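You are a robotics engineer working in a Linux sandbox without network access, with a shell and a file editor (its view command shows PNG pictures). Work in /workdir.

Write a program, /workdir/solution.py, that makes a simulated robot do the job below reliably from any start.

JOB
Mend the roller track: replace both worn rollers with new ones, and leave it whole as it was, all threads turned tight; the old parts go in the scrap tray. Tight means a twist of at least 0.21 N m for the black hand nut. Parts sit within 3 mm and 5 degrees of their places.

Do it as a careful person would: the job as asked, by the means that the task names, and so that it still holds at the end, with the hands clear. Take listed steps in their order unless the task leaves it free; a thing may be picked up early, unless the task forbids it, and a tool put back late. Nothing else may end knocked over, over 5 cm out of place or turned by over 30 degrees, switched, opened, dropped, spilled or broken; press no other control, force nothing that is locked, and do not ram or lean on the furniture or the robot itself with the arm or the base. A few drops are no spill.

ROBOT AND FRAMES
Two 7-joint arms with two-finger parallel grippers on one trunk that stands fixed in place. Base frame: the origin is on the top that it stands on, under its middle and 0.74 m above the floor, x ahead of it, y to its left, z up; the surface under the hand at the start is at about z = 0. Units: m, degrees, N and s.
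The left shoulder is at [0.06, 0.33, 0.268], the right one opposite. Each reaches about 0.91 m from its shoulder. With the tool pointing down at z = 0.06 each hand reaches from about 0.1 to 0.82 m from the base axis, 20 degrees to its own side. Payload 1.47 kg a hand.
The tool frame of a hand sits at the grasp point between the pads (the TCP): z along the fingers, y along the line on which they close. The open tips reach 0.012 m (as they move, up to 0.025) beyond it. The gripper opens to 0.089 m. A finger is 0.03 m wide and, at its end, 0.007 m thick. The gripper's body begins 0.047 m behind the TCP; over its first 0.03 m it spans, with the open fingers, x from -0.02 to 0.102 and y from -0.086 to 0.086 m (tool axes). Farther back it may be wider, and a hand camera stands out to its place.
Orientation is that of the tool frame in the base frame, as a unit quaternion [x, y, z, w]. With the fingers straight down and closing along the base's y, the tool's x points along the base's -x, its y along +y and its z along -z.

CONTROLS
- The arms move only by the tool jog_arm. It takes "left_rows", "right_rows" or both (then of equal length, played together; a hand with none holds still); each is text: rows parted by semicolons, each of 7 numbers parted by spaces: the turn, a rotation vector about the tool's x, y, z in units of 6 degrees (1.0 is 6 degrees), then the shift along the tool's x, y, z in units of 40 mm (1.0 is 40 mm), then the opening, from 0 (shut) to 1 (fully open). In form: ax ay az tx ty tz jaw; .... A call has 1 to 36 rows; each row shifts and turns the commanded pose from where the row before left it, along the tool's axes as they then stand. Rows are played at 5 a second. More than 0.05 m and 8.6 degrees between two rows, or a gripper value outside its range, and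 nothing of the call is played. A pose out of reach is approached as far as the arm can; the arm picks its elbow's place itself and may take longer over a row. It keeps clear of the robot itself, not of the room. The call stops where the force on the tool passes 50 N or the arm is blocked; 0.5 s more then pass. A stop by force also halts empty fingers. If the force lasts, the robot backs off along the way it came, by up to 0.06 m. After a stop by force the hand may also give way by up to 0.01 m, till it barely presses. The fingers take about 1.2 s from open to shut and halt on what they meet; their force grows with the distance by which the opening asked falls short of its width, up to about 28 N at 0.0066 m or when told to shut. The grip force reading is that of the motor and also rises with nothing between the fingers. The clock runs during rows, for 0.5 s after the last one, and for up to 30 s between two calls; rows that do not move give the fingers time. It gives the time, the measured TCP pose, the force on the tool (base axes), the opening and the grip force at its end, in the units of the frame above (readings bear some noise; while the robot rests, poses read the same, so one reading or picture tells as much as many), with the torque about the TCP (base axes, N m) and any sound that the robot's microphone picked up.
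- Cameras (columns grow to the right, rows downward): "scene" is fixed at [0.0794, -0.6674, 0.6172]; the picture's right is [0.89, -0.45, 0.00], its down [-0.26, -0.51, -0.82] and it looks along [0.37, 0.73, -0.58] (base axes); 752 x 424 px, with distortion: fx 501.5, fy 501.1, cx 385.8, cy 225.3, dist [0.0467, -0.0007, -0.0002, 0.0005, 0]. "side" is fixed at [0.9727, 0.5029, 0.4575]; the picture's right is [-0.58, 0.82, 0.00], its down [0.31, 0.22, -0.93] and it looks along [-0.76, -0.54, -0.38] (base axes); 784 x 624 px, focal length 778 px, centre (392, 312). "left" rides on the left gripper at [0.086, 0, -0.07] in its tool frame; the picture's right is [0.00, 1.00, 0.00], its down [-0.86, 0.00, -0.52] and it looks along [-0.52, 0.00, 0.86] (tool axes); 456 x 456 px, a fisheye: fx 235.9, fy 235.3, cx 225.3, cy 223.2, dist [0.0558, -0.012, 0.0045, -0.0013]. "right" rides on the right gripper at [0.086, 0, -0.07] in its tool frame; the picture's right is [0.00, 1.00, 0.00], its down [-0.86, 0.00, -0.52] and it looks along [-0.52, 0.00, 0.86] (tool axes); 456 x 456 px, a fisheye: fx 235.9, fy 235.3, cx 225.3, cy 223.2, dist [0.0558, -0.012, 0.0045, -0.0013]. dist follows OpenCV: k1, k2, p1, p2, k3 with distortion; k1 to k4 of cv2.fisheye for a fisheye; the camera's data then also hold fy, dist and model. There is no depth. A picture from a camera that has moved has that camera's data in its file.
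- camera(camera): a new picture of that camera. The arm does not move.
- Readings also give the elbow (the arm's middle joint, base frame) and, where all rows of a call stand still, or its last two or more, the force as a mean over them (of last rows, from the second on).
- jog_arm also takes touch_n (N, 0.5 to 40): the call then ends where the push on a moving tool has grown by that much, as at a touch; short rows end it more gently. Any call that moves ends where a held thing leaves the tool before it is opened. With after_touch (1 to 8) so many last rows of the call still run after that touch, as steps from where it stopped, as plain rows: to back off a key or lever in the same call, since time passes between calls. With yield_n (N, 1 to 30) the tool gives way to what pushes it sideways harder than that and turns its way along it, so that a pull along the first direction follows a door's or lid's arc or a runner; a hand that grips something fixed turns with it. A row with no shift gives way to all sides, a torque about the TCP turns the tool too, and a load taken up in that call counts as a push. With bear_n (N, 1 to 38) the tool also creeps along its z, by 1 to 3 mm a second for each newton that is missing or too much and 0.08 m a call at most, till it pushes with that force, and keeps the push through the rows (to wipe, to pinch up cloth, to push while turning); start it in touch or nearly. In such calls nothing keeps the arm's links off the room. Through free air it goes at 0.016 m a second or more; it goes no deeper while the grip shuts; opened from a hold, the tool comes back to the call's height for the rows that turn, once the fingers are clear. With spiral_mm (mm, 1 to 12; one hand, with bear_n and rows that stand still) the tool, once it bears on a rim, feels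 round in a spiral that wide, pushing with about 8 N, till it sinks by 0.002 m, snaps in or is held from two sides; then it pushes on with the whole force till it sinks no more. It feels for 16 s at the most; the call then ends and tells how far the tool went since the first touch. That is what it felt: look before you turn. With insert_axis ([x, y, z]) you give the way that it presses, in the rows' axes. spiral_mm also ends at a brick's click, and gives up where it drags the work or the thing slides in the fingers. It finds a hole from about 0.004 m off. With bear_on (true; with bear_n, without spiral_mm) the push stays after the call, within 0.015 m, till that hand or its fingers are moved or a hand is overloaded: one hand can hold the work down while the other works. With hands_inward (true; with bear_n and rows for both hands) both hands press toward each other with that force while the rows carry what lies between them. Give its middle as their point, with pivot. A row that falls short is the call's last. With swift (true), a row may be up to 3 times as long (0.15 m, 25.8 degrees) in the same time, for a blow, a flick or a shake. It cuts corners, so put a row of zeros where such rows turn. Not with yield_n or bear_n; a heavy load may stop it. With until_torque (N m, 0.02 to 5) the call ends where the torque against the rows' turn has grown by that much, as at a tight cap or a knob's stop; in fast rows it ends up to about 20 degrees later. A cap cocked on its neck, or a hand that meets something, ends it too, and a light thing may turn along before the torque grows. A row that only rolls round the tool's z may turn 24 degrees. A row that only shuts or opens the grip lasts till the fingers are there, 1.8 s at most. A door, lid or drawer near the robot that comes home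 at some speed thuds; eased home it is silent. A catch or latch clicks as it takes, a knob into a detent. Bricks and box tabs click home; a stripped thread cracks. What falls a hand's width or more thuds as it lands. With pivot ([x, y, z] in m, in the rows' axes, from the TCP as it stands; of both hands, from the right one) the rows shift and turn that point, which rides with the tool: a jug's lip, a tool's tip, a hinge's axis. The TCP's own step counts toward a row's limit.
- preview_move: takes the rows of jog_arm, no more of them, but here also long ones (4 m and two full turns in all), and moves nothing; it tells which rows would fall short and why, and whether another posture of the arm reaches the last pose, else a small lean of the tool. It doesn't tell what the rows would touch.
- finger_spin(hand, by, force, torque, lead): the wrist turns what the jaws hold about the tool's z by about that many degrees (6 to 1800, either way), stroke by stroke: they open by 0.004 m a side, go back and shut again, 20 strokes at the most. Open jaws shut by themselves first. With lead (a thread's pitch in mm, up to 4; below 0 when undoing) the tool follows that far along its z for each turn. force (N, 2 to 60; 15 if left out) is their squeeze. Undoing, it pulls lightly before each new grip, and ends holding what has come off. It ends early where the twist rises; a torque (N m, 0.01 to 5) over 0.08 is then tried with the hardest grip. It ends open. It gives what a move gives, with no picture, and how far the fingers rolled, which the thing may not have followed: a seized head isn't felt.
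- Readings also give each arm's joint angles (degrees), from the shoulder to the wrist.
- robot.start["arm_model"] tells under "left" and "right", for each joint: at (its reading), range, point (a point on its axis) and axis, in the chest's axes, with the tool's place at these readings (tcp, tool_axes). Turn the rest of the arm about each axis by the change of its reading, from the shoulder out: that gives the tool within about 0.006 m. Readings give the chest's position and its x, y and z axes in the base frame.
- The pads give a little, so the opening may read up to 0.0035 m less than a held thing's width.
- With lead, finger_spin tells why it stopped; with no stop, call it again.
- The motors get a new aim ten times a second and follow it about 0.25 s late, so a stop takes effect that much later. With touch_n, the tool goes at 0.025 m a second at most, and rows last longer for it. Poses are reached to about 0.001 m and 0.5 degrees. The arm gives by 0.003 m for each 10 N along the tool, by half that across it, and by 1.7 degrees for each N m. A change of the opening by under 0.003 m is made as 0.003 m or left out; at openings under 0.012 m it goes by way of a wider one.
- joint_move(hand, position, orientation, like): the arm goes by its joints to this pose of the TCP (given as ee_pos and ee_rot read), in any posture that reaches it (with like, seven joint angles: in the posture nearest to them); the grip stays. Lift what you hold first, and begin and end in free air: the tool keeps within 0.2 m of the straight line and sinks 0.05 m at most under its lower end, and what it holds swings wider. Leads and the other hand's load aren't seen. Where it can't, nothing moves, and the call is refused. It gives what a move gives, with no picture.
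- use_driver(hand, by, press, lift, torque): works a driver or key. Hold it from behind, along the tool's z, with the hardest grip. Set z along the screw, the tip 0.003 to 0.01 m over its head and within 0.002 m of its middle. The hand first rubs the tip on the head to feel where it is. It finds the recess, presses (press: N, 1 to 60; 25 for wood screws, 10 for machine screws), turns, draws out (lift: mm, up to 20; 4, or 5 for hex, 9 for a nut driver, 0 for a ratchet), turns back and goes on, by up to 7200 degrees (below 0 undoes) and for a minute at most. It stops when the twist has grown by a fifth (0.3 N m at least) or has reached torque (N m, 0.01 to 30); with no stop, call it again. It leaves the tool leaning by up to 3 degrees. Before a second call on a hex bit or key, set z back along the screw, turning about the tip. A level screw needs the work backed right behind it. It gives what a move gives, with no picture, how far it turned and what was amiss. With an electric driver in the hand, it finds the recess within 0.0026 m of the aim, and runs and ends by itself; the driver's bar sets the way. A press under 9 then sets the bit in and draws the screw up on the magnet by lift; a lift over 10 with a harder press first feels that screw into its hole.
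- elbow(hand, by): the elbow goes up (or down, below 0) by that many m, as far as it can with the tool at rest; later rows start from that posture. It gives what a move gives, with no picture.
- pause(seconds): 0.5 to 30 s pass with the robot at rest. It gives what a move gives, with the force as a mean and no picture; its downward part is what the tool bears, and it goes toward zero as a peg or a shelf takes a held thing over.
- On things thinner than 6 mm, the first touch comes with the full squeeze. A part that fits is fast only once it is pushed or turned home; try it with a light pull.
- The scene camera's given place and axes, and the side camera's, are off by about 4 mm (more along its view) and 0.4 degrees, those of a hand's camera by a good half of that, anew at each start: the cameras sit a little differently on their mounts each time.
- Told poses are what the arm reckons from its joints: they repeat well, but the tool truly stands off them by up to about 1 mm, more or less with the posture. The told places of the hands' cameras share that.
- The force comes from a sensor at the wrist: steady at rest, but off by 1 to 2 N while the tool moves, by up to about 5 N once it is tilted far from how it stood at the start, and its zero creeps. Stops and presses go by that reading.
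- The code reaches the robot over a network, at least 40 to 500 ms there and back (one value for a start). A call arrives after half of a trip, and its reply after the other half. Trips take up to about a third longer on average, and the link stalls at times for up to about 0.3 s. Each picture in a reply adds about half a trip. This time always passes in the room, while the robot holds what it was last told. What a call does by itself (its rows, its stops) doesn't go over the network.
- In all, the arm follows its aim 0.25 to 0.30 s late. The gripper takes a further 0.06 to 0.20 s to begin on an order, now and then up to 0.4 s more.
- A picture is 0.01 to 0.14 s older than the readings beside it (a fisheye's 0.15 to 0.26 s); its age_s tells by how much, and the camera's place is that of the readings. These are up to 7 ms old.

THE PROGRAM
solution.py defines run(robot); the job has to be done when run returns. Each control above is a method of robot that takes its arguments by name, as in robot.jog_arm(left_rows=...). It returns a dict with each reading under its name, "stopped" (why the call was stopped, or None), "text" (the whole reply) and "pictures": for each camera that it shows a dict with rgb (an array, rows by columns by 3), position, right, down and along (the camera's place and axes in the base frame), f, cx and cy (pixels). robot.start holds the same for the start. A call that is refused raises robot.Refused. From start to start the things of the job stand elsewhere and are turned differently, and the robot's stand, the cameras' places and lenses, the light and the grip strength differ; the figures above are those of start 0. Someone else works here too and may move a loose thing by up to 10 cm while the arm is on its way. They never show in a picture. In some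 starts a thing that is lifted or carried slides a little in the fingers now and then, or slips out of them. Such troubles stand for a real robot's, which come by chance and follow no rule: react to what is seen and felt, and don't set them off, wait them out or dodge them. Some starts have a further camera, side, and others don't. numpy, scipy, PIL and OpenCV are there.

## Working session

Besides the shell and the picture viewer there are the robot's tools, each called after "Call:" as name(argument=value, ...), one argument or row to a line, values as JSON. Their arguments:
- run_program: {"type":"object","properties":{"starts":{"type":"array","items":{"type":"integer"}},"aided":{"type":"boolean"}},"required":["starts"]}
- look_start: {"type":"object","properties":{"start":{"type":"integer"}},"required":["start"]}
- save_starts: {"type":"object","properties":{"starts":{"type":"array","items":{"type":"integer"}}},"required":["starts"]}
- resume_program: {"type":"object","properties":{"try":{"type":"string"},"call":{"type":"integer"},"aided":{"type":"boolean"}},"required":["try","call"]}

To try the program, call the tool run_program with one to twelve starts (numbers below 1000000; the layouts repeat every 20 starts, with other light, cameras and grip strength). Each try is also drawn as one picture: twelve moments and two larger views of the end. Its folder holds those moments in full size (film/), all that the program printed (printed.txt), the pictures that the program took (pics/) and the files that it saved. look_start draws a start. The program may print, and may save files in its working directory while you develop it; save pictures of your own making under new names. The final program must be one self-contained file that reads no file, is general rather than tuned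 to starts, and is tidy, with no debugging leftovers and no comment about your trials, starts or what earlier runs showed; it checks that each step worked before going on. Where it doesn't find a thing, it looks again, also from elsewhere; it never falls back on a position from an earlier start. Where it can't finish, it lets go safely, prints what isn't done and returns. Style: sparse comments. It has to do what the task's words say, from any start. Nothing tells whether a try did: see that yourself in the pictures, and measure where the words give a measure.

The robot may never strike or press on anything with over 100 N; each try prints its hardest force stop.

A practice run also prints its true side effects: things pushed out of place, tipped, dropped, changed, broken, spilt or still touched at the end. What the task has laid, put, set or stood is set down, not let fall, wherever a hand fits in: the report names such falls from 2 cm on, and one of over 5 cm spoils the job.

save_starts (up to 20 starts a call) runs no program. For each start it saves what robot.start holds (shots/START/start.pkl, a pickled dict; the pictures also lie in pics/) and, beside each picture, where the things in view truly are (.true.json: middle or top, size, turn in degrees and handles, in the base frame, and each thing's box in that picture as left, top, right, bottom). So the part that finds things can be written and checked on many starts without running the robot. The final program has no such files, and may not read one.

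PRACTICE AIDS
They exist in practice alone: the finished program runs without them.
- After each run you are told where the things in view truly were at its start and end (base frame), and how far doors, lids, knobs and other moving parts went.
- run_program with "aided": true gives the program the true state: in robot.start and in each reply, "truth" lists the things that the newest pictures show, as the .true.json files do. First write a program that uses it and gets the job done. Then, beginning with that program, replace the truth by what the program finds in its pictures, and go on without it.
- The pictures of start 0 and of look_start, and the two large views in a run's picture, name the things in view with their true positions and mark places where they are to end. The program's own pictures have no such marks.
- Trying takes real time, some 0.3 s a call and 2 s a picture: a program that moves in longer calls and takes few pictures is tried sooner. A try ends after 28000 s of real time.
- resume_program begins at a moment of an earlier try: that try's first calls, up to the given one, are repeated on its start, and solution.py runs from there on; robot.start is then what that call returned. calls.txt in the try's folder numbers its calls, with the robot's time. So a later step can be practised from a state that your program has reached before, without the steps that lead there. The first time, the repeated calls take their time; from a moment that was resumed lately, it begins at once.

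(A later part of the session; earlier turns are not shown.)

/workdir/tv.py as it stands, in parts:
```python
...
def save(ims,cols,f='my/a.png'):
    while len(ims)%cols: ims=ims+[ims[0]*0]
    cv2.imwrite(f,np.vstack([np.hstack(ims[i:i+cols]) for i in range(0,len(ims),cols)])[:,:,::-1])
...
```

Call:
run_program(
  starts=[127,130,131,132,133,134,135,136,137,138,139],
)

```text
start 127: the program ran to its end; ended at 1401 s after 366 calls; force stops 0; side effects: none; picture: runs/036_start127/film.png
truly, at the start (base frame, m): orange roller middle [0.38, 0.28, 0.046], turned -90.0 degrees; orange roller middle [0.432, 0.475, 0.025], turned -95.0 degrees; orange roller middle [0.38, 0.176, 0.046], turned -90.0 degrees; orange roller middle [0.427, 0.415, 0.025], turned -95.0 degrees; orange roller middle [0.38, 0.072, 0.046], turned -90.0 degrees; orange roller middle [0.38, 0.02, 0.046], turned -90.0 degrees; white guide rail middle [0.321, 0.15, 0.064], turned -90.0 degrees; white guide rail middle [0.439, 0.15, 0.064], turned -90.0 degrees; yellow sensor bridge middle [0.38, 0.15, 0.089], turned -90.0 degrees; black hand nut middle [0.321, 0.15, 0.094], turned -90.0 degrees; black hand nut middle [0.439, 0.15, 0.094], turned -90.0 degrees; worn roller middle [0.38, 0.228, 0.046], turned -90.0 degrees; worn roller middle [0.38, 0.124, 0.046], turned -90.0 degrees; scrap top [0.46, -0.131, 0.004], turned -80.0 degrees; scrap tray middle [0.46, -0.131, 0.018], turned -80.0 degrees; roller cradle middle [0.429, 0.445, 0.014], turned -95.0 degrees
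truly, at the end (base frame, m): orange roller middle [0.38, 0.28, 0.046], turned -90.0 degrees; orange roller middle [0.38, 0.124, 0.046], turned -90.0 degrees; orange roller middle [0.38, 0.176, 0.046], turned -90.0 degrees; orange roller middle [0.381, 0.228, 0.046], turned -90.0 degrees; orange roller middle [0.38, 0.072, 0.046], turned -90.0 degrees; orange roller middle [0.38, 0.02, 0.046], turned -90.0 degrees; white guide rail middle [0.322, 0.149, 0.064], turned -90.0 degrees; white guide rail middle [0.439, 0.15, 0.064], turned -90.0 degrees; yellow sensor bridge middle [0.38, 0.15, 0.089], turned -90.0 degrees; black hand nut middle [0.321, 0.15, 0.094], turned -160.0 degrees; black hand nut middle [0.439, 0.15, 0.094], turned -116.0 degrees; worn roller middle [0.455, -0.104, 0.018], turned -79.0 degrees; worn roller middle [0.464, -0.159, 0.018], turned -80.0 degrees; scrap top [0.46, -0.131, 0.004], turned -80.0 degrees; roller cradle middle [0.429, 0.445, 0.014], turned -95.0 degrees
The track is mended.

start 130: the program ran to its end; ended at 1311 s after 350 calls; force stops 0; side effects: none; picture: runs/036_start130/film.png
truly, at the start (base frame, m): orange roller middle [0.38, 0.18, 0.046], turned -90.0 degrees; orange roller middle [0.373, 0.358, 0.025], turned -69.0 degrees; orange roller middle [0.38, 0.076, 0.046], turned -90.0 degrees; orange roller middle [0.394, 0.302, 0.025], turned -69.0 degrees; orange roller middle [0.38, -0.028, 0.046], turned -90.0 degrees; orange roller middle [0.38, -0.08, 0.046], turned -90.0 degrees; white guide rail middle [0.321, 0.05, 0.064], turned -90.0 degrees; white guide rail middle [0.439, 0.05, 0.064], turned -90.0 degrees; yellow sensor bridge middle [0.38, 0.05, 0.089], turned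 -90.0 degrees; black hand nut middle [0.321, 0.05, 0.094], turned -90.0 degrees; black hand nut middle [0.439, 0.05, 0.094], turned -90.0 degrees; worn roller middle [0.38, 0.128, 0.046], turned -90.0 degrees; worn roller middle [0.38, 0.024, 0.046], turned -90.0 degrees; scrap top [0.421, -0.225, 0.004], turned -107.0 degrees; roller cradle middle [0.383, 0.33, 0.014], turned -69.0 degrees; scrap tray middle [0.421, -0.225, 0.018], turned -107.0 degrees
truly, at the end (base frame, m): orange roller middle [0.38, 0.18, 0.046], turned -90.0 degrees; orange roller middle [0.379, 0.024, 0.046], turned -90.0 degrees; orange roller middle [0.38, 0.076, 0.046], turned -90.0 degrees; orange roller middle [0.381, 0.128, 0.046], turned -90.0 degrees; orange roller middle [0.38, -0.028, 0.046], turned -90.0 degrees; orange roller middle [0.38, -0.08, 0.046], turned -90.0 degrees; white guide rail middle [0.322, 0.05, 0.064], turned -90.0 degrees; white guide rail middle [0.439, 0.05, 0.064], turned -90.0 degrees; yellow sensor bridge middle [0.381, 0.05, 0.089], turned -90.0 degrees; black hand nut middle [0.321, 0.05, 0.094], turned -114.0 degrees; black hand nut middle [0.439, 0.05, 0.094], turned -131.0 degrees; worn roller middle [0.41, -0.252, 0.018], turned -107.0 degrees; worn roller middle [0.426, -0.199, 0.018], turned -107.0 degrees; scrap top [0.421, -0.225, 0.004], turned -107.0 degrees; roller cradle middle [0.383, 0.33, 0.014], turned -69.0 degrees
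The track is mended.

start 131: the program ran to its end; ended at 1412 s after 357 calls; force stops 0; side effects: none; picture: runs/036_start131/film.png
truly, at the start (base frame, m): orange roller middle [0.28, 0.13, 0.046], turned -90.0 degrees; orange roller middle [0.346, 0.325, 0.025], turned -121.0 degrees; orange roller middle [0.28, 0.026, 0.046], turned -90.0 degrees; orange roller middle [0.315, 0.273, 0.025], turned -121.0 degrees; orange roller middle [0.28, -0.078, 0.046], turned -90.0 degrees; orange roller middle [0.28, -0.13, 0.046], turned -90.0 degrees; white guide rail middle [0.221, 0.0, 0.064], turned -90.0 degrees; white guide rail middle [0.339, 0.0, 0.064], turned -90.0 degrees; yellow sensor bridge middle [0.28, 0.0, 0.089], turned -90.0 degrees; black hand nut middle [0.221, 0.0, 0.094], turned -90.0 degrees; black hand nut middle [0.339, 0.0, 0.094], turned -90.0 degrees; worn roller middle [0.28, 0.078, 0.046], turned -90.0 degrees; worn roller middle [0.28, -0.026, 0.046], turned -90.0 degrees; scrap top [0.274, -0.339, 0.004], turned -96.0 degrees; leaflet middle [0.553, 0.006, 0.133], turned -92.0 degrees; scrap tray middle [0.274, -0.339, 0.018], turned -96.0 degrees
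truly, at the end (base frame, m): orange roller middle [0.28, 0.13, 0.046], turned -90.0 degrees; orange roller middle [0.279, 0.078, 0.046], turned -90.0 degrees; orange roller middle [0.28, 0.026, 0.046], turned -90.0 degrees; orange roller middle [0.281, -0.026, 0.046], turned -90.0 degrees; orange roller middle [0.28, -0.078, 0.046], turned -90.0 degrees; orange roller middle [0.28, -0.13, 0.046], turned -90.0 degrees; white guide rail middle [0.221, 0.0, 0.064], turned -90.0 degrees; white guide rail middle [0.339, -0.001, 0.064], turned -90.0 degrees; yellow sensor bridge middle [0.281, 0.0, 0.089], turned -90.0 degrees; black hand nut middle [0.221, 0.0, 0.094], turned -120.0 degrees; black hand nut middle [0.339, 0.0, 0.094], turned -110.0 degrees; worn roller middle [0.278, -0.308, 0.018], turned -96.0 degrees; worn roller middle [0.273, -0.363, 0.018], turned -96.0 degrees; scrap top [0.274, -0.338, 0.004], turned -96.0 degrees; circlip carton middle [0.6, -0.635, 0.045], turned -98.0 degrees; scrap tray middle [0.274, -0.338, 0.018], turned -96.0 degrees
The track is mended.

start 132: the program ran to its end; ended at 1385 s after 370 calls; force stops 0; side effects: none; picture: runs/036_start132/film.png
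truly, at the start (base frame, m): orange roller middle [0.28, 0.23, 0.046], turned -90.0 degrees; orange roller middle [0.219, 0.429, 0.025], turned -71.0 degrees; orange roller middle [0.28, 0.126, 0.046], turned -90.0 degrees; orange roller middle [0.239, 0.373, 0.025], turned -71.0 degrees; orange roller middle [0.28, 0.022, 0.046], turned -90.0 degrees; orange roller middle [0.28, -0.03, 0.046], turned -90.0 degrees; white guide rail middle [0.221, 0.1, 0.064], turned -90.0 degrees; white guide rail middle [0.339, 0.1, 0.064], turned -90.0 degrees; yellow sensor bridge middle [0.28, 0.1, 0.089], turned -90.0 degrees; black hand nut middle [0.221, 0.1, 0.094], turned -90.0 degrees; black hand nut middle [0.339, 0.1, 0.094], turned -90.0 degrees; worn roller middle [0.28, 0.178, 0.046], turned -90.0 degrees; worn roller middle [0.28, 0.074, 0.046], turned -90.0 degrees; scrap top [0.21, -0.178, 0.004], turned -110.0 degrees; leaflet middle [0.487, 0.175, 0.133], turned -88.0 degrees; roller cradle middle [0.229, 0.401, 0.014], turned -71.0 degrees
truly, at the end (base frame, m): orange roller middle [0.28, 0.23, 0.046], turned -90.0 degrees; orange roller middle [0.28, 0.074, 0.046], turned -90.0 degrees; orange roller middle [0.28, 0.126, 0.046], turned -90.0 degrees; orange roller middle [0.281, 0.178, 0.046], turned -90.0 degrees; orange roller middle [0.28, 0.022, 0.046], turned -90.0 degrees; orange roller middle [0.28, -0.03, 0.046], turned -90.0 degrees; white guide rail middle [0.221, 0.1, 0.064], turned -90.0 degrees; white guide rail middle [0.339, 0.099, 0.064], turned -90.0 degrees; yellow sensor bridge middle [0.28, 0.1, 0.089], turned -90.0 degrees; black hand nut middle [0.221, 0.1, 0.094], turned -3.0 degrees; black hand nut middle [0.339, 0.1, 0.094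], turned -118.0 degrees; worn roller middle [0.2, -0.205, 0.018], turned -109.0 degrees; worn roller middle [0.219, -0.152, 0.018], turned -109.0 degrees; scrap top [0.21, -0.178, 0.004], turned -110.0 degrees; roller cradle middle [0.229, 0.401, 0.014], turned -71.0 degrees; circlip carton middle [0.6, -0.535, 0.045], turned -98.0 degrees
The track is mended.

start 133: the program ran to its end; ended at 1301 s after 353 calls; force stops 0; side effects: none; picture: runs/036_start133/film.png
truly, at the start (base frame, m): orange roller middle [0.28, 0.13, 0.046], turned -90.0 degrees; orange roller middle [0.232, 0.331, 0.025], turned -106.0 degrees; orange roller middle [0.28, 0.026, 0.046], turned -90.0 degrees; orange roller middle [0.215, 0.273, 0.025], turned -106.0 degrees; orange roller middle [0.28, -0.078, 0.046], turned -90.0 degrees; orange roller middle [0.28, -0.13, 0.046], turned -90.0 degrees; white guide rail middle [0.221, 0.0, 0.064], turned -90.0 degrees; white guide rail middle [0.339, 0.0, 0.064], turned -90.0 degrees; yellow sensor bridge middle [0.28, 0.0, 0.089], turned -90.0 degrees; black hand nut middle [0.221, 0.0, 0.094], turned -90.0 degrees; black hand nut middle [0.339, 0.0, 0.094], turned -90.0 degrees; worn roller middle [0.28, 0.078, 0.046], turned -90.0 degrees; worn roller middle [0.28, -0.026, 0.046], turned -90.0 degrees; scrap top [0.318, -0.326, 0.004], turned -71.0 degrees; leaflet middle [0.57, 0.049, 0.133], turned -86.0 degrees; scrap tray middle [0.318, -0.326, 0.018], turned -71.0 degrees
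truly, at the end (base frame, m): orange roller middle [0.28, 0.13, 0.046], turned -90.0 degrees; orange roller middle [0.28, 0.078, 0.046], turned -90.0 degrees; orange roller middle [0.28, 0.026, 0.046], turned -90.0 degrees; orange roller middle [0.281, -0.026, 0.046], turned -90.0 degrees; orange roller middle [0.28, -0.078, 0.046], turned -90.0 degrees; orange roller middle [0.28, -0.13, 0.046], turned -90.0 degrees; white guide rail middle [0.221, 0.001, 0.064], turned -90.0 degrees; white guide rail middle [0.339, 0.0, 0.064], turned -90.0 degrees; yellow sensor bridge middle [0.281, 0.0, 0.089], turned -90.0 degrees; black hand nut middle [0.221, 0.0, 0.094], turned -126.0 degrees; black hand nut middle [0.339, 0.0, 0.094], turned -124.0 degrees; worn roller middle [0.328, -0.351, 0.018], turned -71.0 degrees; worn roller middle [0.309, -0.299, 0.018], turned -71.0 degrees; scrap top [0.318, -0.326, 0.004], turned -71.0 degrees; circlip carton middle [0.6, -0.635, 0.045], turned -98.0 degrees; scrap tray middle [0.318, -0.326, 0.018], turned -71.0 degrees
The track is mended.

start 134: the program ran to its end; ended at 1467 s after 356 calls; force stops 0; side effects: none; picture: runs/036_start134/film.png
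truly, at the start (base frame, m): orange roller middle [0.38, 0.23, 0.046], turned -90.0 degrees; orange roller middle [0.296, 0.419, 0.025], turned -103.0 degrees; orange roller middle [0.38, 0.126, 0.046], turned -90.0 degrees; orange roller middle [0.283, 0.36, 0.025], turned -103.0 degrees; orange roller middle [0.38, 0.022, 0.046], turned -90.0 degrees; orange roller middle [0.38, -0.03, 0.046], turned -90.0 degrees; white guide rail middle [0.321, 0.1, 0.064], turned -90.0 degrees; white guide rail middle [0.439, 0.1, 0.064], turned -90.0 degrees; yellow sensor bridge middle [0.38, 0.1, 0.089], turned -90.0 degrees; black hand nut middle [0.321, 0.1, 0.094], turned -90.0 degrees; black hand nut middle [0.439, 0.1, 0.094], turned -90.0 degrees; worn roller middle [0.38, 0.178, 0.046], turned -90.0 degrees; worn roller middle [0.38, 0.074, 0.046], turned -90.0 degrees; scrap top [0.294, -0.191, 0.004], turned -89.0 degrees; scrap tray middle [0.294, -0.191, 0.018], turned -89.0 degrees; leaflet middle [0.601, 0.157, 0.133], turned -90.0 degrees
truly, at the end (base frame, m): orange roller middle [0.38, 0.23, 0.046], turned -90.0 degrees; orange roller middle [0.38, 0.178, 0.046], turned -90.0 degrees; orange roller middle [0.38, 0.126, 0.046], turned -90.0 degrees; orange roller middle [0.38, 0.074, 0.046], turned -90.0 degrees; orange roller middle [0.38, 0.022, 0.046], turned -90.0 degrees; orange roller middle [0.38, -0.03, 0.046], turned -90.0 degrees; white guide rail middle [0.32, 0.099, 0.064], turned -90.0 degrees; white guide rail middle [0.44, 0.1, 0.064], turned -90.0 degrees; yellow sensor bridge middle [0.381, 0.1, 0.089], turned -90.0 degrees; black hand nut middle [0.321, 0.1, 0.094], turned -113.0 degrees; black hand nut middle [0.439, 0.1, 0.094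], turned -115.0 degrees; worn roller middle [0.295, -0.219, 0.018], turned -89.0 degrees; worn roller middle [0.294, -0.163, 0.018], turned -89.0 degrees; scrap top [0.294, -0.191, 0.004], turned -89.0 degrees; roller cradle middle [0.29, 0.39, 0.014], turned -103.0 degrees
The track is mended.

start 135: the program ran to its end; ended at 1249 s after 357 calls; force stops 0; side effects: none; picture: runs/036_start135/film.png
truly, at the start (base frame, m): orange roller middle [0.43, 0.33, 0.046], turned -90.0 degrees; orange roller middle [0.446, 0.547, 0.025], turned -85.0 degrees; orange roller middle [0.43, 0.226, 0.046], turned -90.0 degrees; orange roller middle [0.451, 0.488, 0.025], turned -85.0 degrees; orange roller middle [0.43, 0.122, 0.046], turned -90.0 degrees; orange roller middle [0.43, 0.07, 0.046], turned -90.0 degrees; white guide rail middle [0.371, 0.2, 0.064], turned -90.0 degrees; white guide rail middle [0.489, 0.2, 0.064], turned -90.0 degrees; yellow sensor bridge middle [0.43, 0.2, 0.089], turned -90.0 degrees; black hand nut middle [0.371, 0.2, 0.094], turned -90.0 degrees; black hand nut middle [0.489, 0.2, 0.094], turned -90.0 degrees; worn roller middle [0.43, 0.278, 0.046], turned -90.0 degrees; worn roller middle [0.43, 0.174, 0.046], turned -90.0 degrees; scrap top [0.439, -0.084, 0.004], turned -92.0 degrees; roller cradle middle [0.449, 0.518, 0.014], turned -85.0 degrees; scrap tray middle [0.439, -0.084, 0.018], turned -92.0 degrees
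truly, at the end (base frame, m): orange roller middle [0.43, 0.33, 0.046], turned -90.0 degrees; orange roller middle [0.431, 0.174, 0.046], turned -90.0 degrees; orange roller middle [0.43, 0.226, 0.046], turned -90.0 degrees; orange roller middle [0.43, 0.278, 0.046], turned -90.0 degrees; orange roller middle [0.43, 0.122, 0.046], turned -90.0 degrees; orange roller middle [0.43, 0.07, 0.046], turned -90.0 degrees; white guide rail middle [0.371, 0.2, 0.064], turned -90.0 degrees; white guide rail middle [0.489, 0.2, 0.064], turned -90.0 degrees; yellow sensor bridge middle [0.431, 0.2, 0.089], turned -90.0 degrees; black hand nut middle [0.371, 0.2, 0.094], turned 57.0 degrees; black hand nut middle [0.489, 0.2, 0.094], turned -114.0 degrees; worn roller middle [0.44, -0.055, 0.018], turned -93.0 degrees; worn roller middle [0.438, -0.112, 0.018], turned -93.0 degrees; scrap top [0.439, -0.084, 0.004], turned -92.0 degrees; roller cradle middle [0.448, 0.518, 0.014], turned -85.0 degrees
The track is mended.

start 136: the program ran to its end; ended at 1386 s after 370 calls; force stops 0; side effects: none; picture: runs/036_start136/film.png
truly, at the start (base frame, m): orange roller middle [0.28, 0.23, 0.046], turned -90.0 degrees; orange roller middle [0.369, 0.405, 0.025], turned -82.0 degrees; orange roller middle [0.28, 0.126, 0.046], turned -90.0 degrees; orange roller middle [0.377, 0.345, 0.025], turned -82.0 degrees; orange roller middle [0.28, 0.022, 0.046], turned -90.0 degrees; orange roller middle [0.28, -0.03, 0.046], turned -90.0 degrees; white guide rail middle [0.221, 0.1, 0.064], turned -90.0 degrees; white guide rail middle [0.339, 0.1, 0.064], turned -90.0 degrees; yellow sensor bridge middle [0.28, 0.1, 0.089], turned -90.0 degrees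; black hand nut middle [0.221, 0.1, 0.094], turned -90.0 degrees; black hand nut middle [0.339, 0.1, 0.094], turned -90.0 degrees; worn roller middle [0.28, 0.178, 0.046], turned -90.0 degrees; worn roller middle [0.28, 0.074, 0.046], turned -90.0 degrees; scrap top [0.28, -0.167, 0.004], turned -76.0 degrees; leaflet middle [0.529, 0.027, 0.133], turned -90.0 degrees; roller cradle middle [0.373, 0.375, 0.014], turned -82.0 degrees
truly, at the end (base frame, m): orange roller middle [0.28, 0.23, 0.046], turned -90.0 degrees; orange roller middle [0.28, 0.074, 0.046], turned -90.0 degrees; orange roller middle [0.28, 0.126, 0.046], turned -90.0 degrees; orange roller middle [0.281, 0.178, 0.046], turned -90.0 degrees; orange roller middle [0.28, 0.022, 0.046], turned -90.0 degrees; orange roller middle [0.28, -0.03, 0.046], turned -90.0 degrees; white guide rail middle [0.221, 0.1, 0.064], turned -90.0 degrees; white guide rail middle [0.338, 0.1, 0.064], turned -90.0 degrees; yellow sensor bridge middle [0.28, 0.1, 0.089], turned -90.0 degrees; black hand nut middle [0.221, 0.1, 0.094], turned -134.0 degrees; black hand nut middle [0.339, 0.1, 0.094], turned -110.0 degrees; worn roller middle [0.285, -0.196, 0.018], turned -77.0 degrees; worn roller middle [0.274, -0.139, 0.018], turned -77.0 degrees; scrap top [0.28, -0.167, 0.004], turned -76.0 degrees; roller cradle middle [0.373, 0.375, 0.014], turned -82.0 degrees; circlip carton middle [0.6, -0.535, 0.045], turned -98.0 degrees
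The track is mended.

start 137: the program ran to its end; ended at 1370 s after 359 calls; force stops 0; side effects: none; picture: runs/036_start137/film.png
truly, at the start (base frame, m): orange roller middle [0.38, 0.23, 0.046], turned -90.0 degrees; orange roller middle [0.373, 0.421, 0.025], turned -101.0 degrees; orange roller middle [0.38, 0.126, 0.046], turned -90.0 degrees; orange roller middle [0.362, 0.362, 0.025], turned -101.0 degrees; orange roller middle [0.38, 0.022, 0.046], turned -90.0 degrees; orange roller middle [0.38, -0.03, 0.046], turned -90.0 degrees; white guide rail middle [0.321, 0.1, 0.064], turned -90.0 degrees; white guide rail middle [0.439, 0.1, 0.064], turned -90.0 degrees; yellow sensor bridge middle [0.38, 0.1, 0.089], turned -90.0 degrees; black hand nut middle [0.321, 0.1, 0.094], turned -90.0 degrees; black hand nut middle [0.439, 0.1, 0.094], turned -90.0 degrees; worn roller middle [0.38, 0.178, 0.046], turned -90.0 degrees; worn roller middle [0.38, 0.074, 0.046], turned -90.0 degrees; scrap top [0.415, -0.202, 0.004], turned -92.0 degrees; roller cradle middle [0.368, 0.391, 0.014], turned -101.0 degrees; scrap tray middle [0.415, -0.202, 0.018], turned -92.0 degrees
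truly, at the end (base frame, m): orange roller middle [0.38, 0.23, 0.046], turned -90.0 degrees; orange roller middle [0.38, 0.178, 0.046], turned -90.0 degrees; orange roller middle [0.38, 0.126, 0.046], turned -90.0 degrees; orange roller middle [0.38, 0.074, 0.046], turned -90.0 degrees; orange roller middle [0.38, 0.022, 0.046], turned -90.0 degrees; orange roller middle [0.38, -0.03, 0.046], turned -90.0 degrees; white guide rail middle [0.321, 0.1, 0.064], turned -90.0 degrees; white guide rail middle [0.439, 0.1, 0.064], turned -90.0 degrees; yellow sensor bridge middle [0.38, 0.1, 0.089], turned -90.0 degrees; black hand nut middle [0.321, 0.1, 0.094], turned -117.0 degrees; black hand nut middle [0.439, 0.1, 0.094], turned -113.0 degrees; worn roller middle [0.416, -0.174, 0.018], turned -92.0 degrees; worn roller middle [0.414, -0.23, 0.018], turned -92.0 degrees; scrap top [0.415, -0.202, 0.004], turned -92.0 degrees; roller cradle middle [0.368, 0.391, 0.014], turned -101.0 degrees
The track is mended.

start 138: the program ran to its end; ended at 1488 s after 419 calls; force stops 0; side effects: none; picture: runs/036_start138/film.png
truly, at the start (base frame, m): orange roller middle [0.43, 0.18, 0.046], turned -90.0 degrees; orange roller middle [0.453, 0.319, 0.025], turned -97.0 degrees; orange roller middle [0.43, 0.076, 0.046], turned -90.0 degrees; orange roller middle [0.445, 0.259, 0.025], turned -97.0 degrees; orange roller middle [0.43, -0.028, 0.046], turned -90.0 degrees; orange roller middle [0.43, -0.08, 0.046], turned -90.0 degrees; white guide rail middle [0.371, 0.05, 0.064], turned -90.0 degrees; white guide rail middle [0.489, 0.05, 0.064], turned -90.0 degrees; yellow sensor bridge middle [0.43, 0.05, 0.089], turned -90.0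 degrees; black hand nut middle [0.371, 0.05, 0.094], turned -90.0 degrees; black hand nut middle [0.489, 0.05, 0.094], turned -90.0 degrees; worn roller middle [0.43, 0.128, 0.046], turned -90.0 degrees; worn roller middle [0.43, 0.024, 0.046], turned -90.0 degrees; scrap top [0.396, -0.282, 0.004], turned -127.0 degrees; roller cradle middle [0.449, 0.289, 0.014], turned -97.0 degrees; scrap tray middle [0.396, -0.282, 0.018], turned -127.0 degrees
truly, at the end (base frame, m): orange roller middle [0.43, 0.18, 0.046], turned -90.0 degrees; orange roller middle [0.43, 0.024, 0.046], turned -90.0 degrees; orange roller middle [0.43, 0.076, 0.046], turned -90.0 degrees; orange roller middle [0.431, 0.128, 0.046], turned -90.0 degrees; orange roller middle [0.43, -0.028, 0.046], turned -90.0 degrees; orange roller middle [0.43, -0.08, 0.046], turned -90.0 degrees; white guide rail middle [0.371, 0.05, 0.064], turned -90.0 degrees; white guide rail middle [0.489, 0.049, 0.064], turned -90.0 degrees; yellow sensor bridge middle [0.43, 0.05, 0.089], turned -90.0 degrees; black hand nut middle [0.371, 0.05, 0.094], turned -120.0 degrees; black hand nut middle [0.489, 0.05, 0.094], turned -120.0 degrees; worn roller middle [0.417, -0.26, 0.018], turned -128.0 degrees; worn roller middle [0.382, -0.304, 0.018], turned -128.0 degrees; scrap top [0.396, -0.282, 0.004], turned -127.0 degrees
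While trying to fit the far rail: the far rail has slipped out of the fingers
While trying to fit the near rail: the near rail has slipped out of the fingers
The track is mended.

start 139: the program ran to its end; ended at 1394 s after 369 calls; force stops 0; side effects: none; picture: runs/036_start139/film.png
truly, at the start (base frame, m): orange roller middle [0.38, 0.18, 0.046], turned -90.0 degrees; orange roller middle [0.356, 0.348, 0.025], turned -70.0 degrees; orange roller middle [0.38, 0.076, 0.046], turned -90.0 degrees; orange roller middle [0.376, 0.291, 0.025], turned -70.0 degrees; orange roller middle [0.38, -0.028, 0.046], turned -90.0 degrees; orange roller middle [0.38, -0.08, 0.046], turned -90.0 degrees; white guide rail middle [0.321, 0.05, 0.064], turned -90.0 degrees; white guide rail middle [0.439, 0.05, 0.064], turned -90.0 degrees; yellow sensor bridge middle [0.38, 0.05, 0.089], turned -90.0 degrees; black hand nut middle [0.321, 0.05, 0.094], turned -90.0 degrees; black hand nut middle [0.439, 0.05, 0.094], turned -90.0 degrees; worn roller middle [0.38, 0.128, 0.046], turned -90.0 degrees; worn roller middle [0.38, 0.024, 0.046], turned -90.0 degrees; scrap top [0.337, -0.264, 0.004], turned -58.0 degrees; leaflet middle [0.598, 0.162, 0.133], turned -87.0 degrees; roller cradle middle [0.366, 0.319, 0.014], turned -70.0 degrees
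truly, at the end (base frame, m): orange roller middle [0.38, 0.18, 0.046], turned -90.0 degrees; orange roller middle [0.38, 0.024, 0.046], turned -90.0 degrees; orange roller middle [0.38, 0.076, 0.046], turned -90.0 degrees; orange roller middle [0.381, 0.128, 0.046], turned -90.0 degrees; orange roller middle [0.38, -0.028, 0.046], turned -90.0 degrees; orange roller middle [0.38, -0.08, 0.046], turned -90.0 degrees; white guide rail middle [0.321, 0.05, 0.064], turned -90.0 degrees; white guide rail middle [0.439, 0.05, 0.064], turned -90.0 degrees; yellow sensor bridge middle [0.38, 0.05, 0.089], turned -90.0 degrees; black hand nut middle [0.321, 0.05, 0.094], turned -136.0 degrees; black hand nut middle [0.439, 0.05, 0.094], turned -120.0 degrees; worn roller middle [0.32, -0.239, 0.018], turned -58.0 degrees; worn roller middle [0.351, -0.286, 0.018], turned -58.0 degrees; scrap top [0.337, -0.264, 0.004], turned -58.0 degrees
The track is mended.
```

```bash
cd /workdir && wc -l solution.py && python3 -m py_compile solution.py && echo compiled && grep -nE "truth|open\(|pickle|np\.load|imread|imwrite|\.save\(" solution.py; ls -d runs/036_* ; ls runs/036_start138; echo; for d in runs/036_*; do echo "== $d"; cat $d/printed.txt | tail -n 6; done; echo; grep -n "#" solution.py | head -60
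```

```text
1197 solution.py
compiled
runs/036_start127
runs/036_start130
runs/036_start131
runs/036_start132
runs/036_start133
runs/036_start134
runs/036_start135
runs/036_start136
runs/036_start137
runs/036_start138
runs/036_start139
calls.txt
film
film.png
pics
printed.txt
solution.py

== runs/036_start127
The track is mended.
== runs/036_start130
The track is mended.
== runs/036_start131
The track is mended.
== runs/036_start132
The track is mended.
== runs/036_start133
The track is mended.
== runs/036_start134
The track is mended.
== runs/036_start135
The track is mended.
== runs/036_start136
The track is mended.
== runs/036_start137
The track is mended.
== runs/036_start138
While trying to fit the far rail: the far rail has slipped out of the fingers
While trying to fit the near rail: the near rail has slipped out of the fingers
The track is mended.
== runs/036_start139
The track is mended.

16:# The track's frame: x along the rollers, y along the rails, origin on the table under its middle.
108:# ---------------------------------------------------------------- pictures
231:# An outline is a set of points on a part's edges, each with the direction that leads off the part.
289:        # How far its pose may be off (x, y, z, roll, pitch, yaw) in each situation.
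420:# ---------------------------------------------------------------- free room on the table
488:# ---------------------------------------------------------------- arms
664:# ---------------------------------------------------------------- the job
732:    # ---- looking round
927:    # ---- handling
1105:    # ---- the steps
```

```bash
cd /workdir && ls -la --time-style=full-iso solution.py && ls -ld --time-style=full-iso runs/036_* && ls runs | tail -n 15 && ls runs/036_start138/*.png runs/036_start138/film | head -30
```

```text
-rw-r--r-- 1 agent agent 56864 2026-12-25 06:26:28.593200145 +0000 solution.py
drwxr-xr-x 4 agent agent 4096 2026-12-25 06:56:51.525118279 +0000 runs/036_start127
drwxr-xr-x 4 agent agent 4096 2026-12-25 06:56:09.741120156 +0000 runs/036_start130
drwxr-xr-x 4 agent agent 4096 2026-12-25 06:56:58.337117974 +0000 runs/036_start131
drwxr-xr-x 4 agent agent 4096 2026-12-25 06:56:53.889118173 +0000 runs/036_start132
drwxr-xr-x 4 agent agent 4096 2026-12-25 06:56:13.337119994 +0000 runs/036_start133
drwxr-xr-x 4 agent agent 4096 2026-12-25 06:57:41.729116025 +0000 runs/036_start134
drwxr-xr-x 4 agent agent 4096 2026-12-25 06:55:04.325123094 +0000 runs/036_start135
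drwxr-xr-x 4 agent agent 4096 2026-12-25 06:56:57.885117994 +0000 runs/036_start136
drwxr-xr-x 4 agent agent 4096 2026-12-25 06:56:18.469119764 +0000 runs/036_start137
drwxr-xr-x 4 agent agent 4096 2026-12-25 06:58:59.089112551 +0000 runs/036_start138
drwxr-xr-x 4 agent agent 4096 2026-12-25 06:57:10.721117417 +0000 runs/036_start139
035_start50
035_start55
035_start56
035_start57
036_start127
036_start130
036_start131
036_start132
036_start133
036_start134
036_start135
036_start136
036_start137
036_start138
036_start139
runs/036_start138/film.png

runs/036_start138/film:
00_0s.png
01_22s.png
02_44s.png
03_71s.png
04_262s.png
05_426s.png
06_539s.png
07_670s.png
08_783s.png
09_973s.png
10_1204s.png
11_1488s.png
```

```bash
cd /workdir && for d in runs/036_*; do cmp -s solution.py $d/solution.py && echo "$d same" || echo "$d DIFFERENT"; done; python3 - <<'E'
from PIL import Image
import glob
fs=[sorted(glob.glob(d+'/film/*.png'))[-1] for d in sorted(glob.glob('runs/036_start*'))]
ims=[Image.open(f).convert('RGB') for f in fs]
print([i.size for i in ims])
w,h=ims[0].size
s=Image.new('RGB',(w*3,h*4))
for k,i in enumerate(ims): s.paste(i.resize((w,h)),((k%3)*w,(k//3)*h))
s.save('/tmp/ends036.png'); print(s.size)
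E
```

```text
runs/036_start127 same
runs/036_start130 same
runs/036_start131 same
runs/036_start132 same
runs/036_start133 same
runs/036_start134 same
runs/036_start135 same
runs/036_start136 same
runs/036_start137 same
runs/036_start138 same
runs/036_start139 same
[(640, 400), (640, 400), (640, 400), (640, 400), (640, 400), (640, 400), (640, 400), (640, 400), (640, 400), (640, 400), (640, 400)]
(1920, 1600)
```

View /workdir/runs/036_start138/film.png

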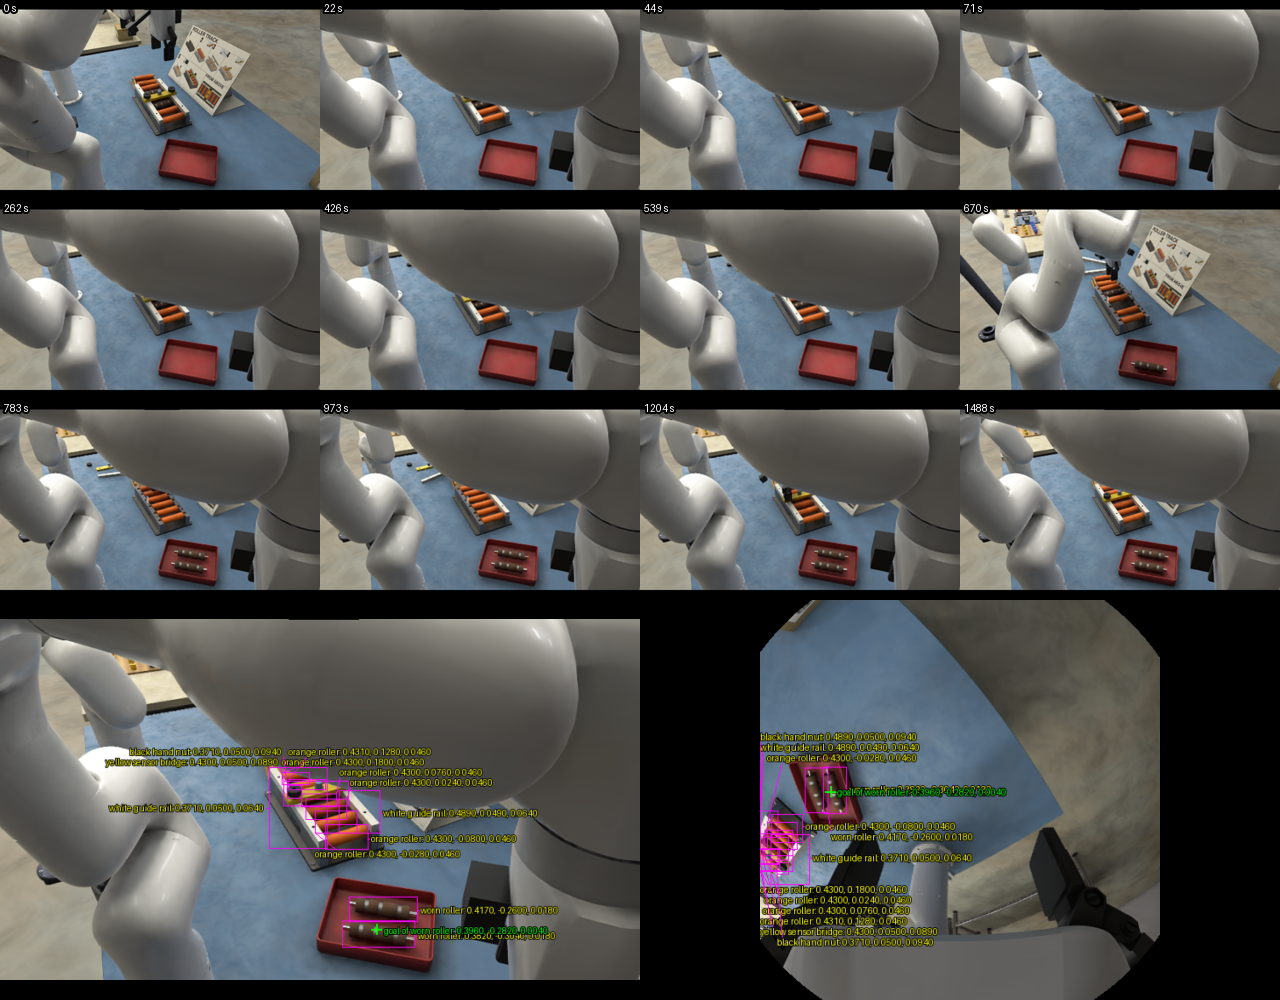

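View /tmp/ends036.png

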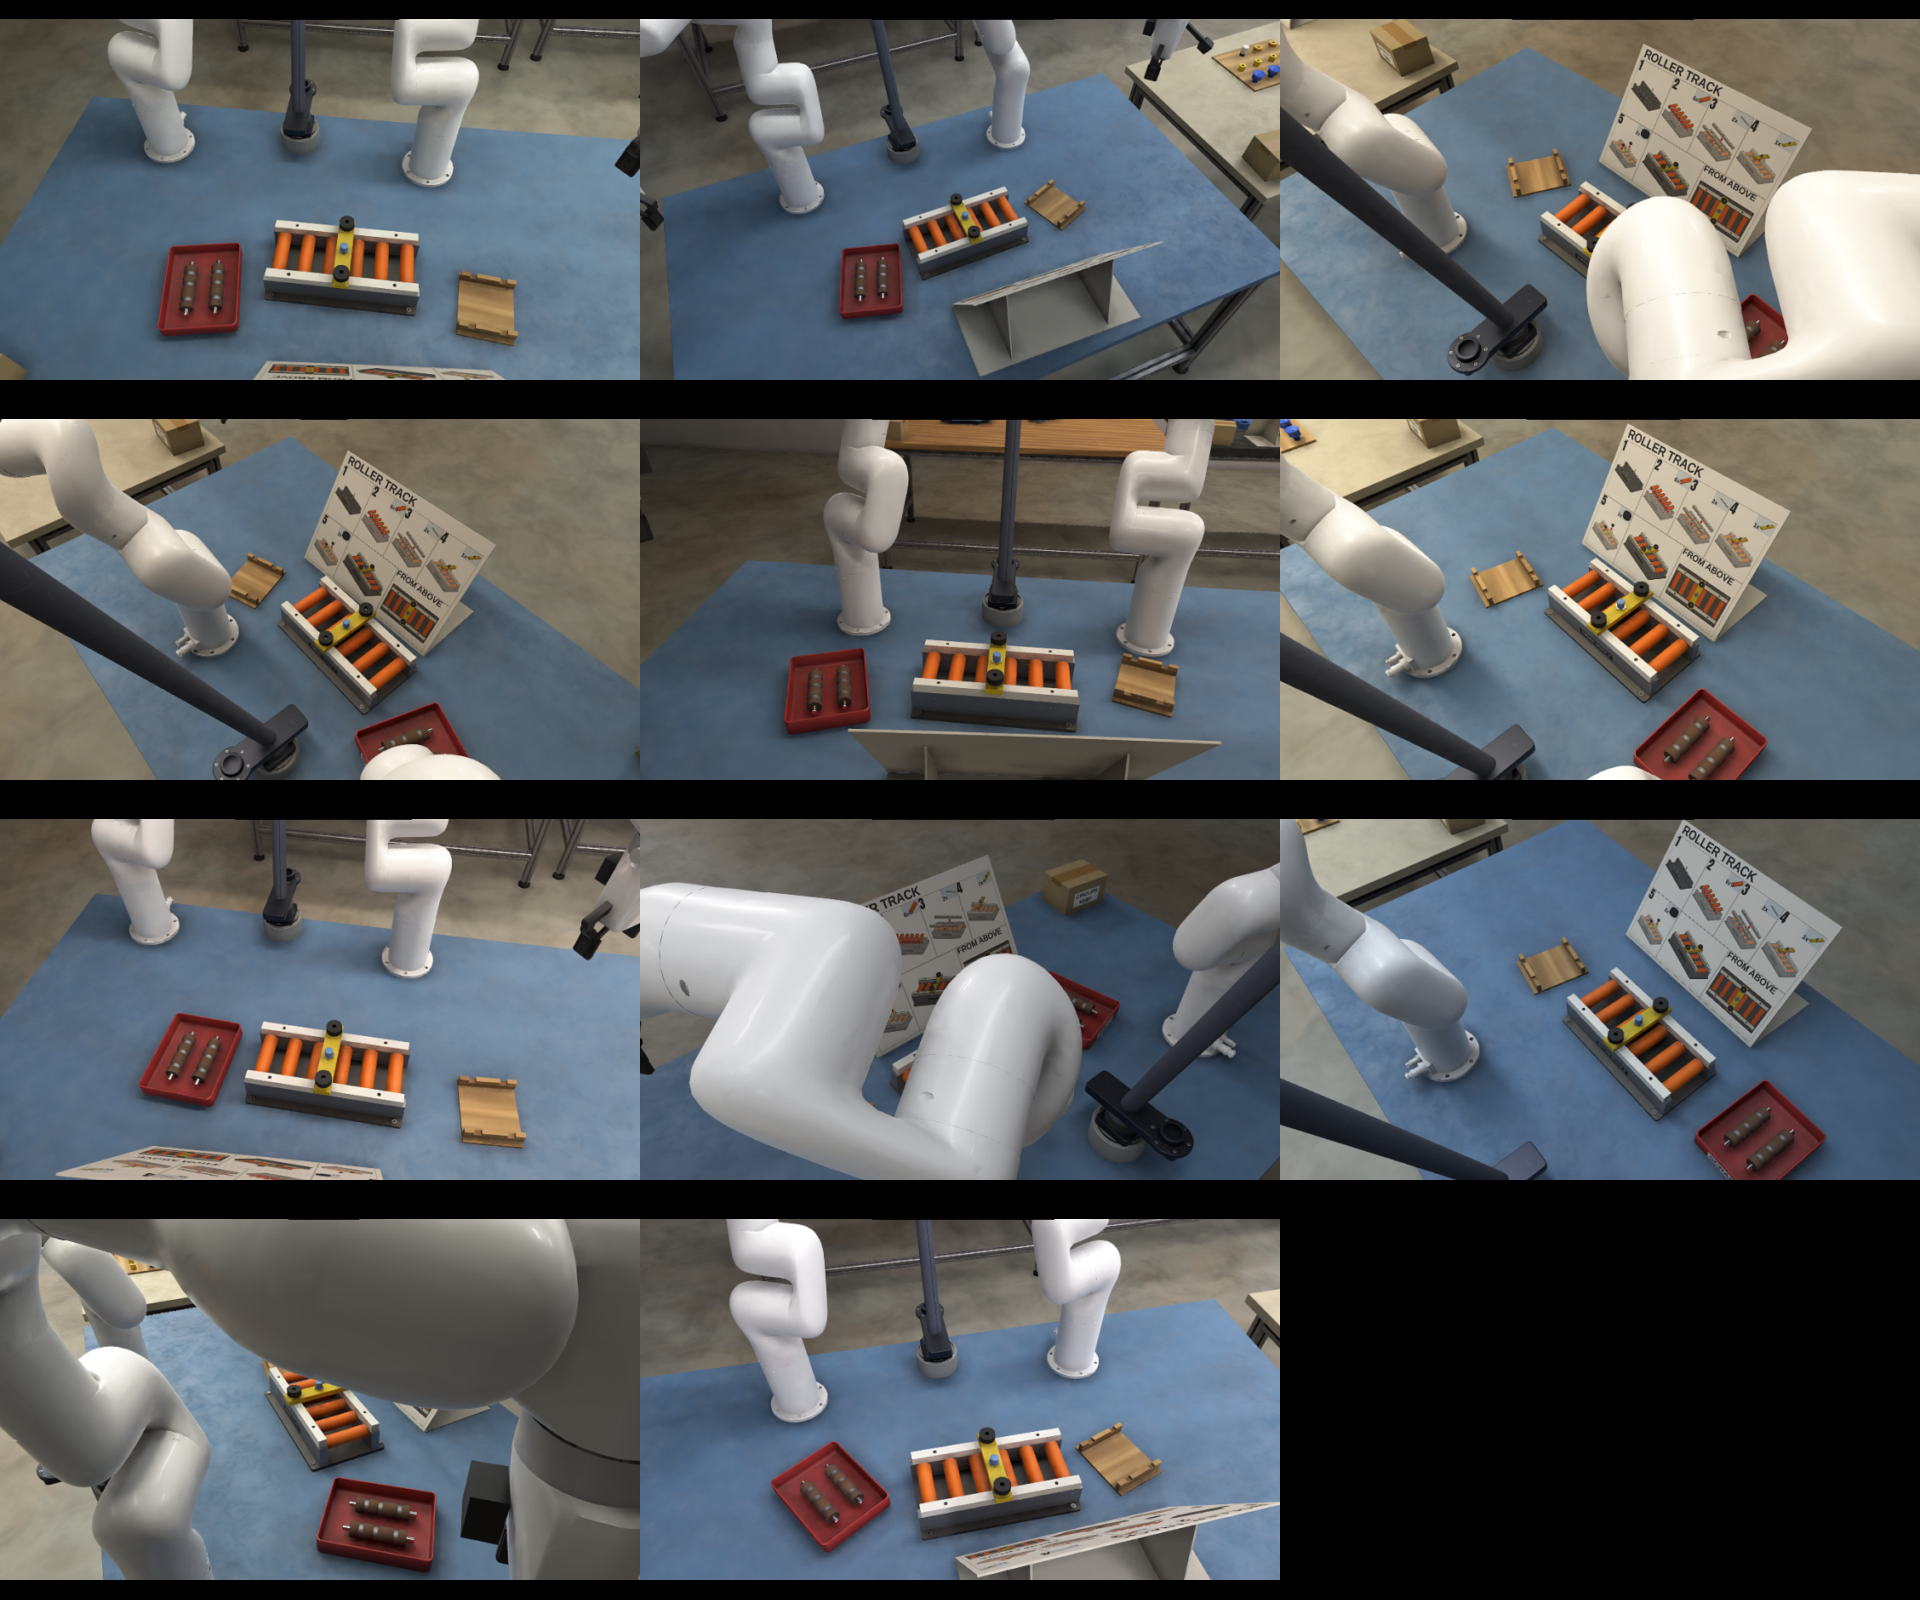

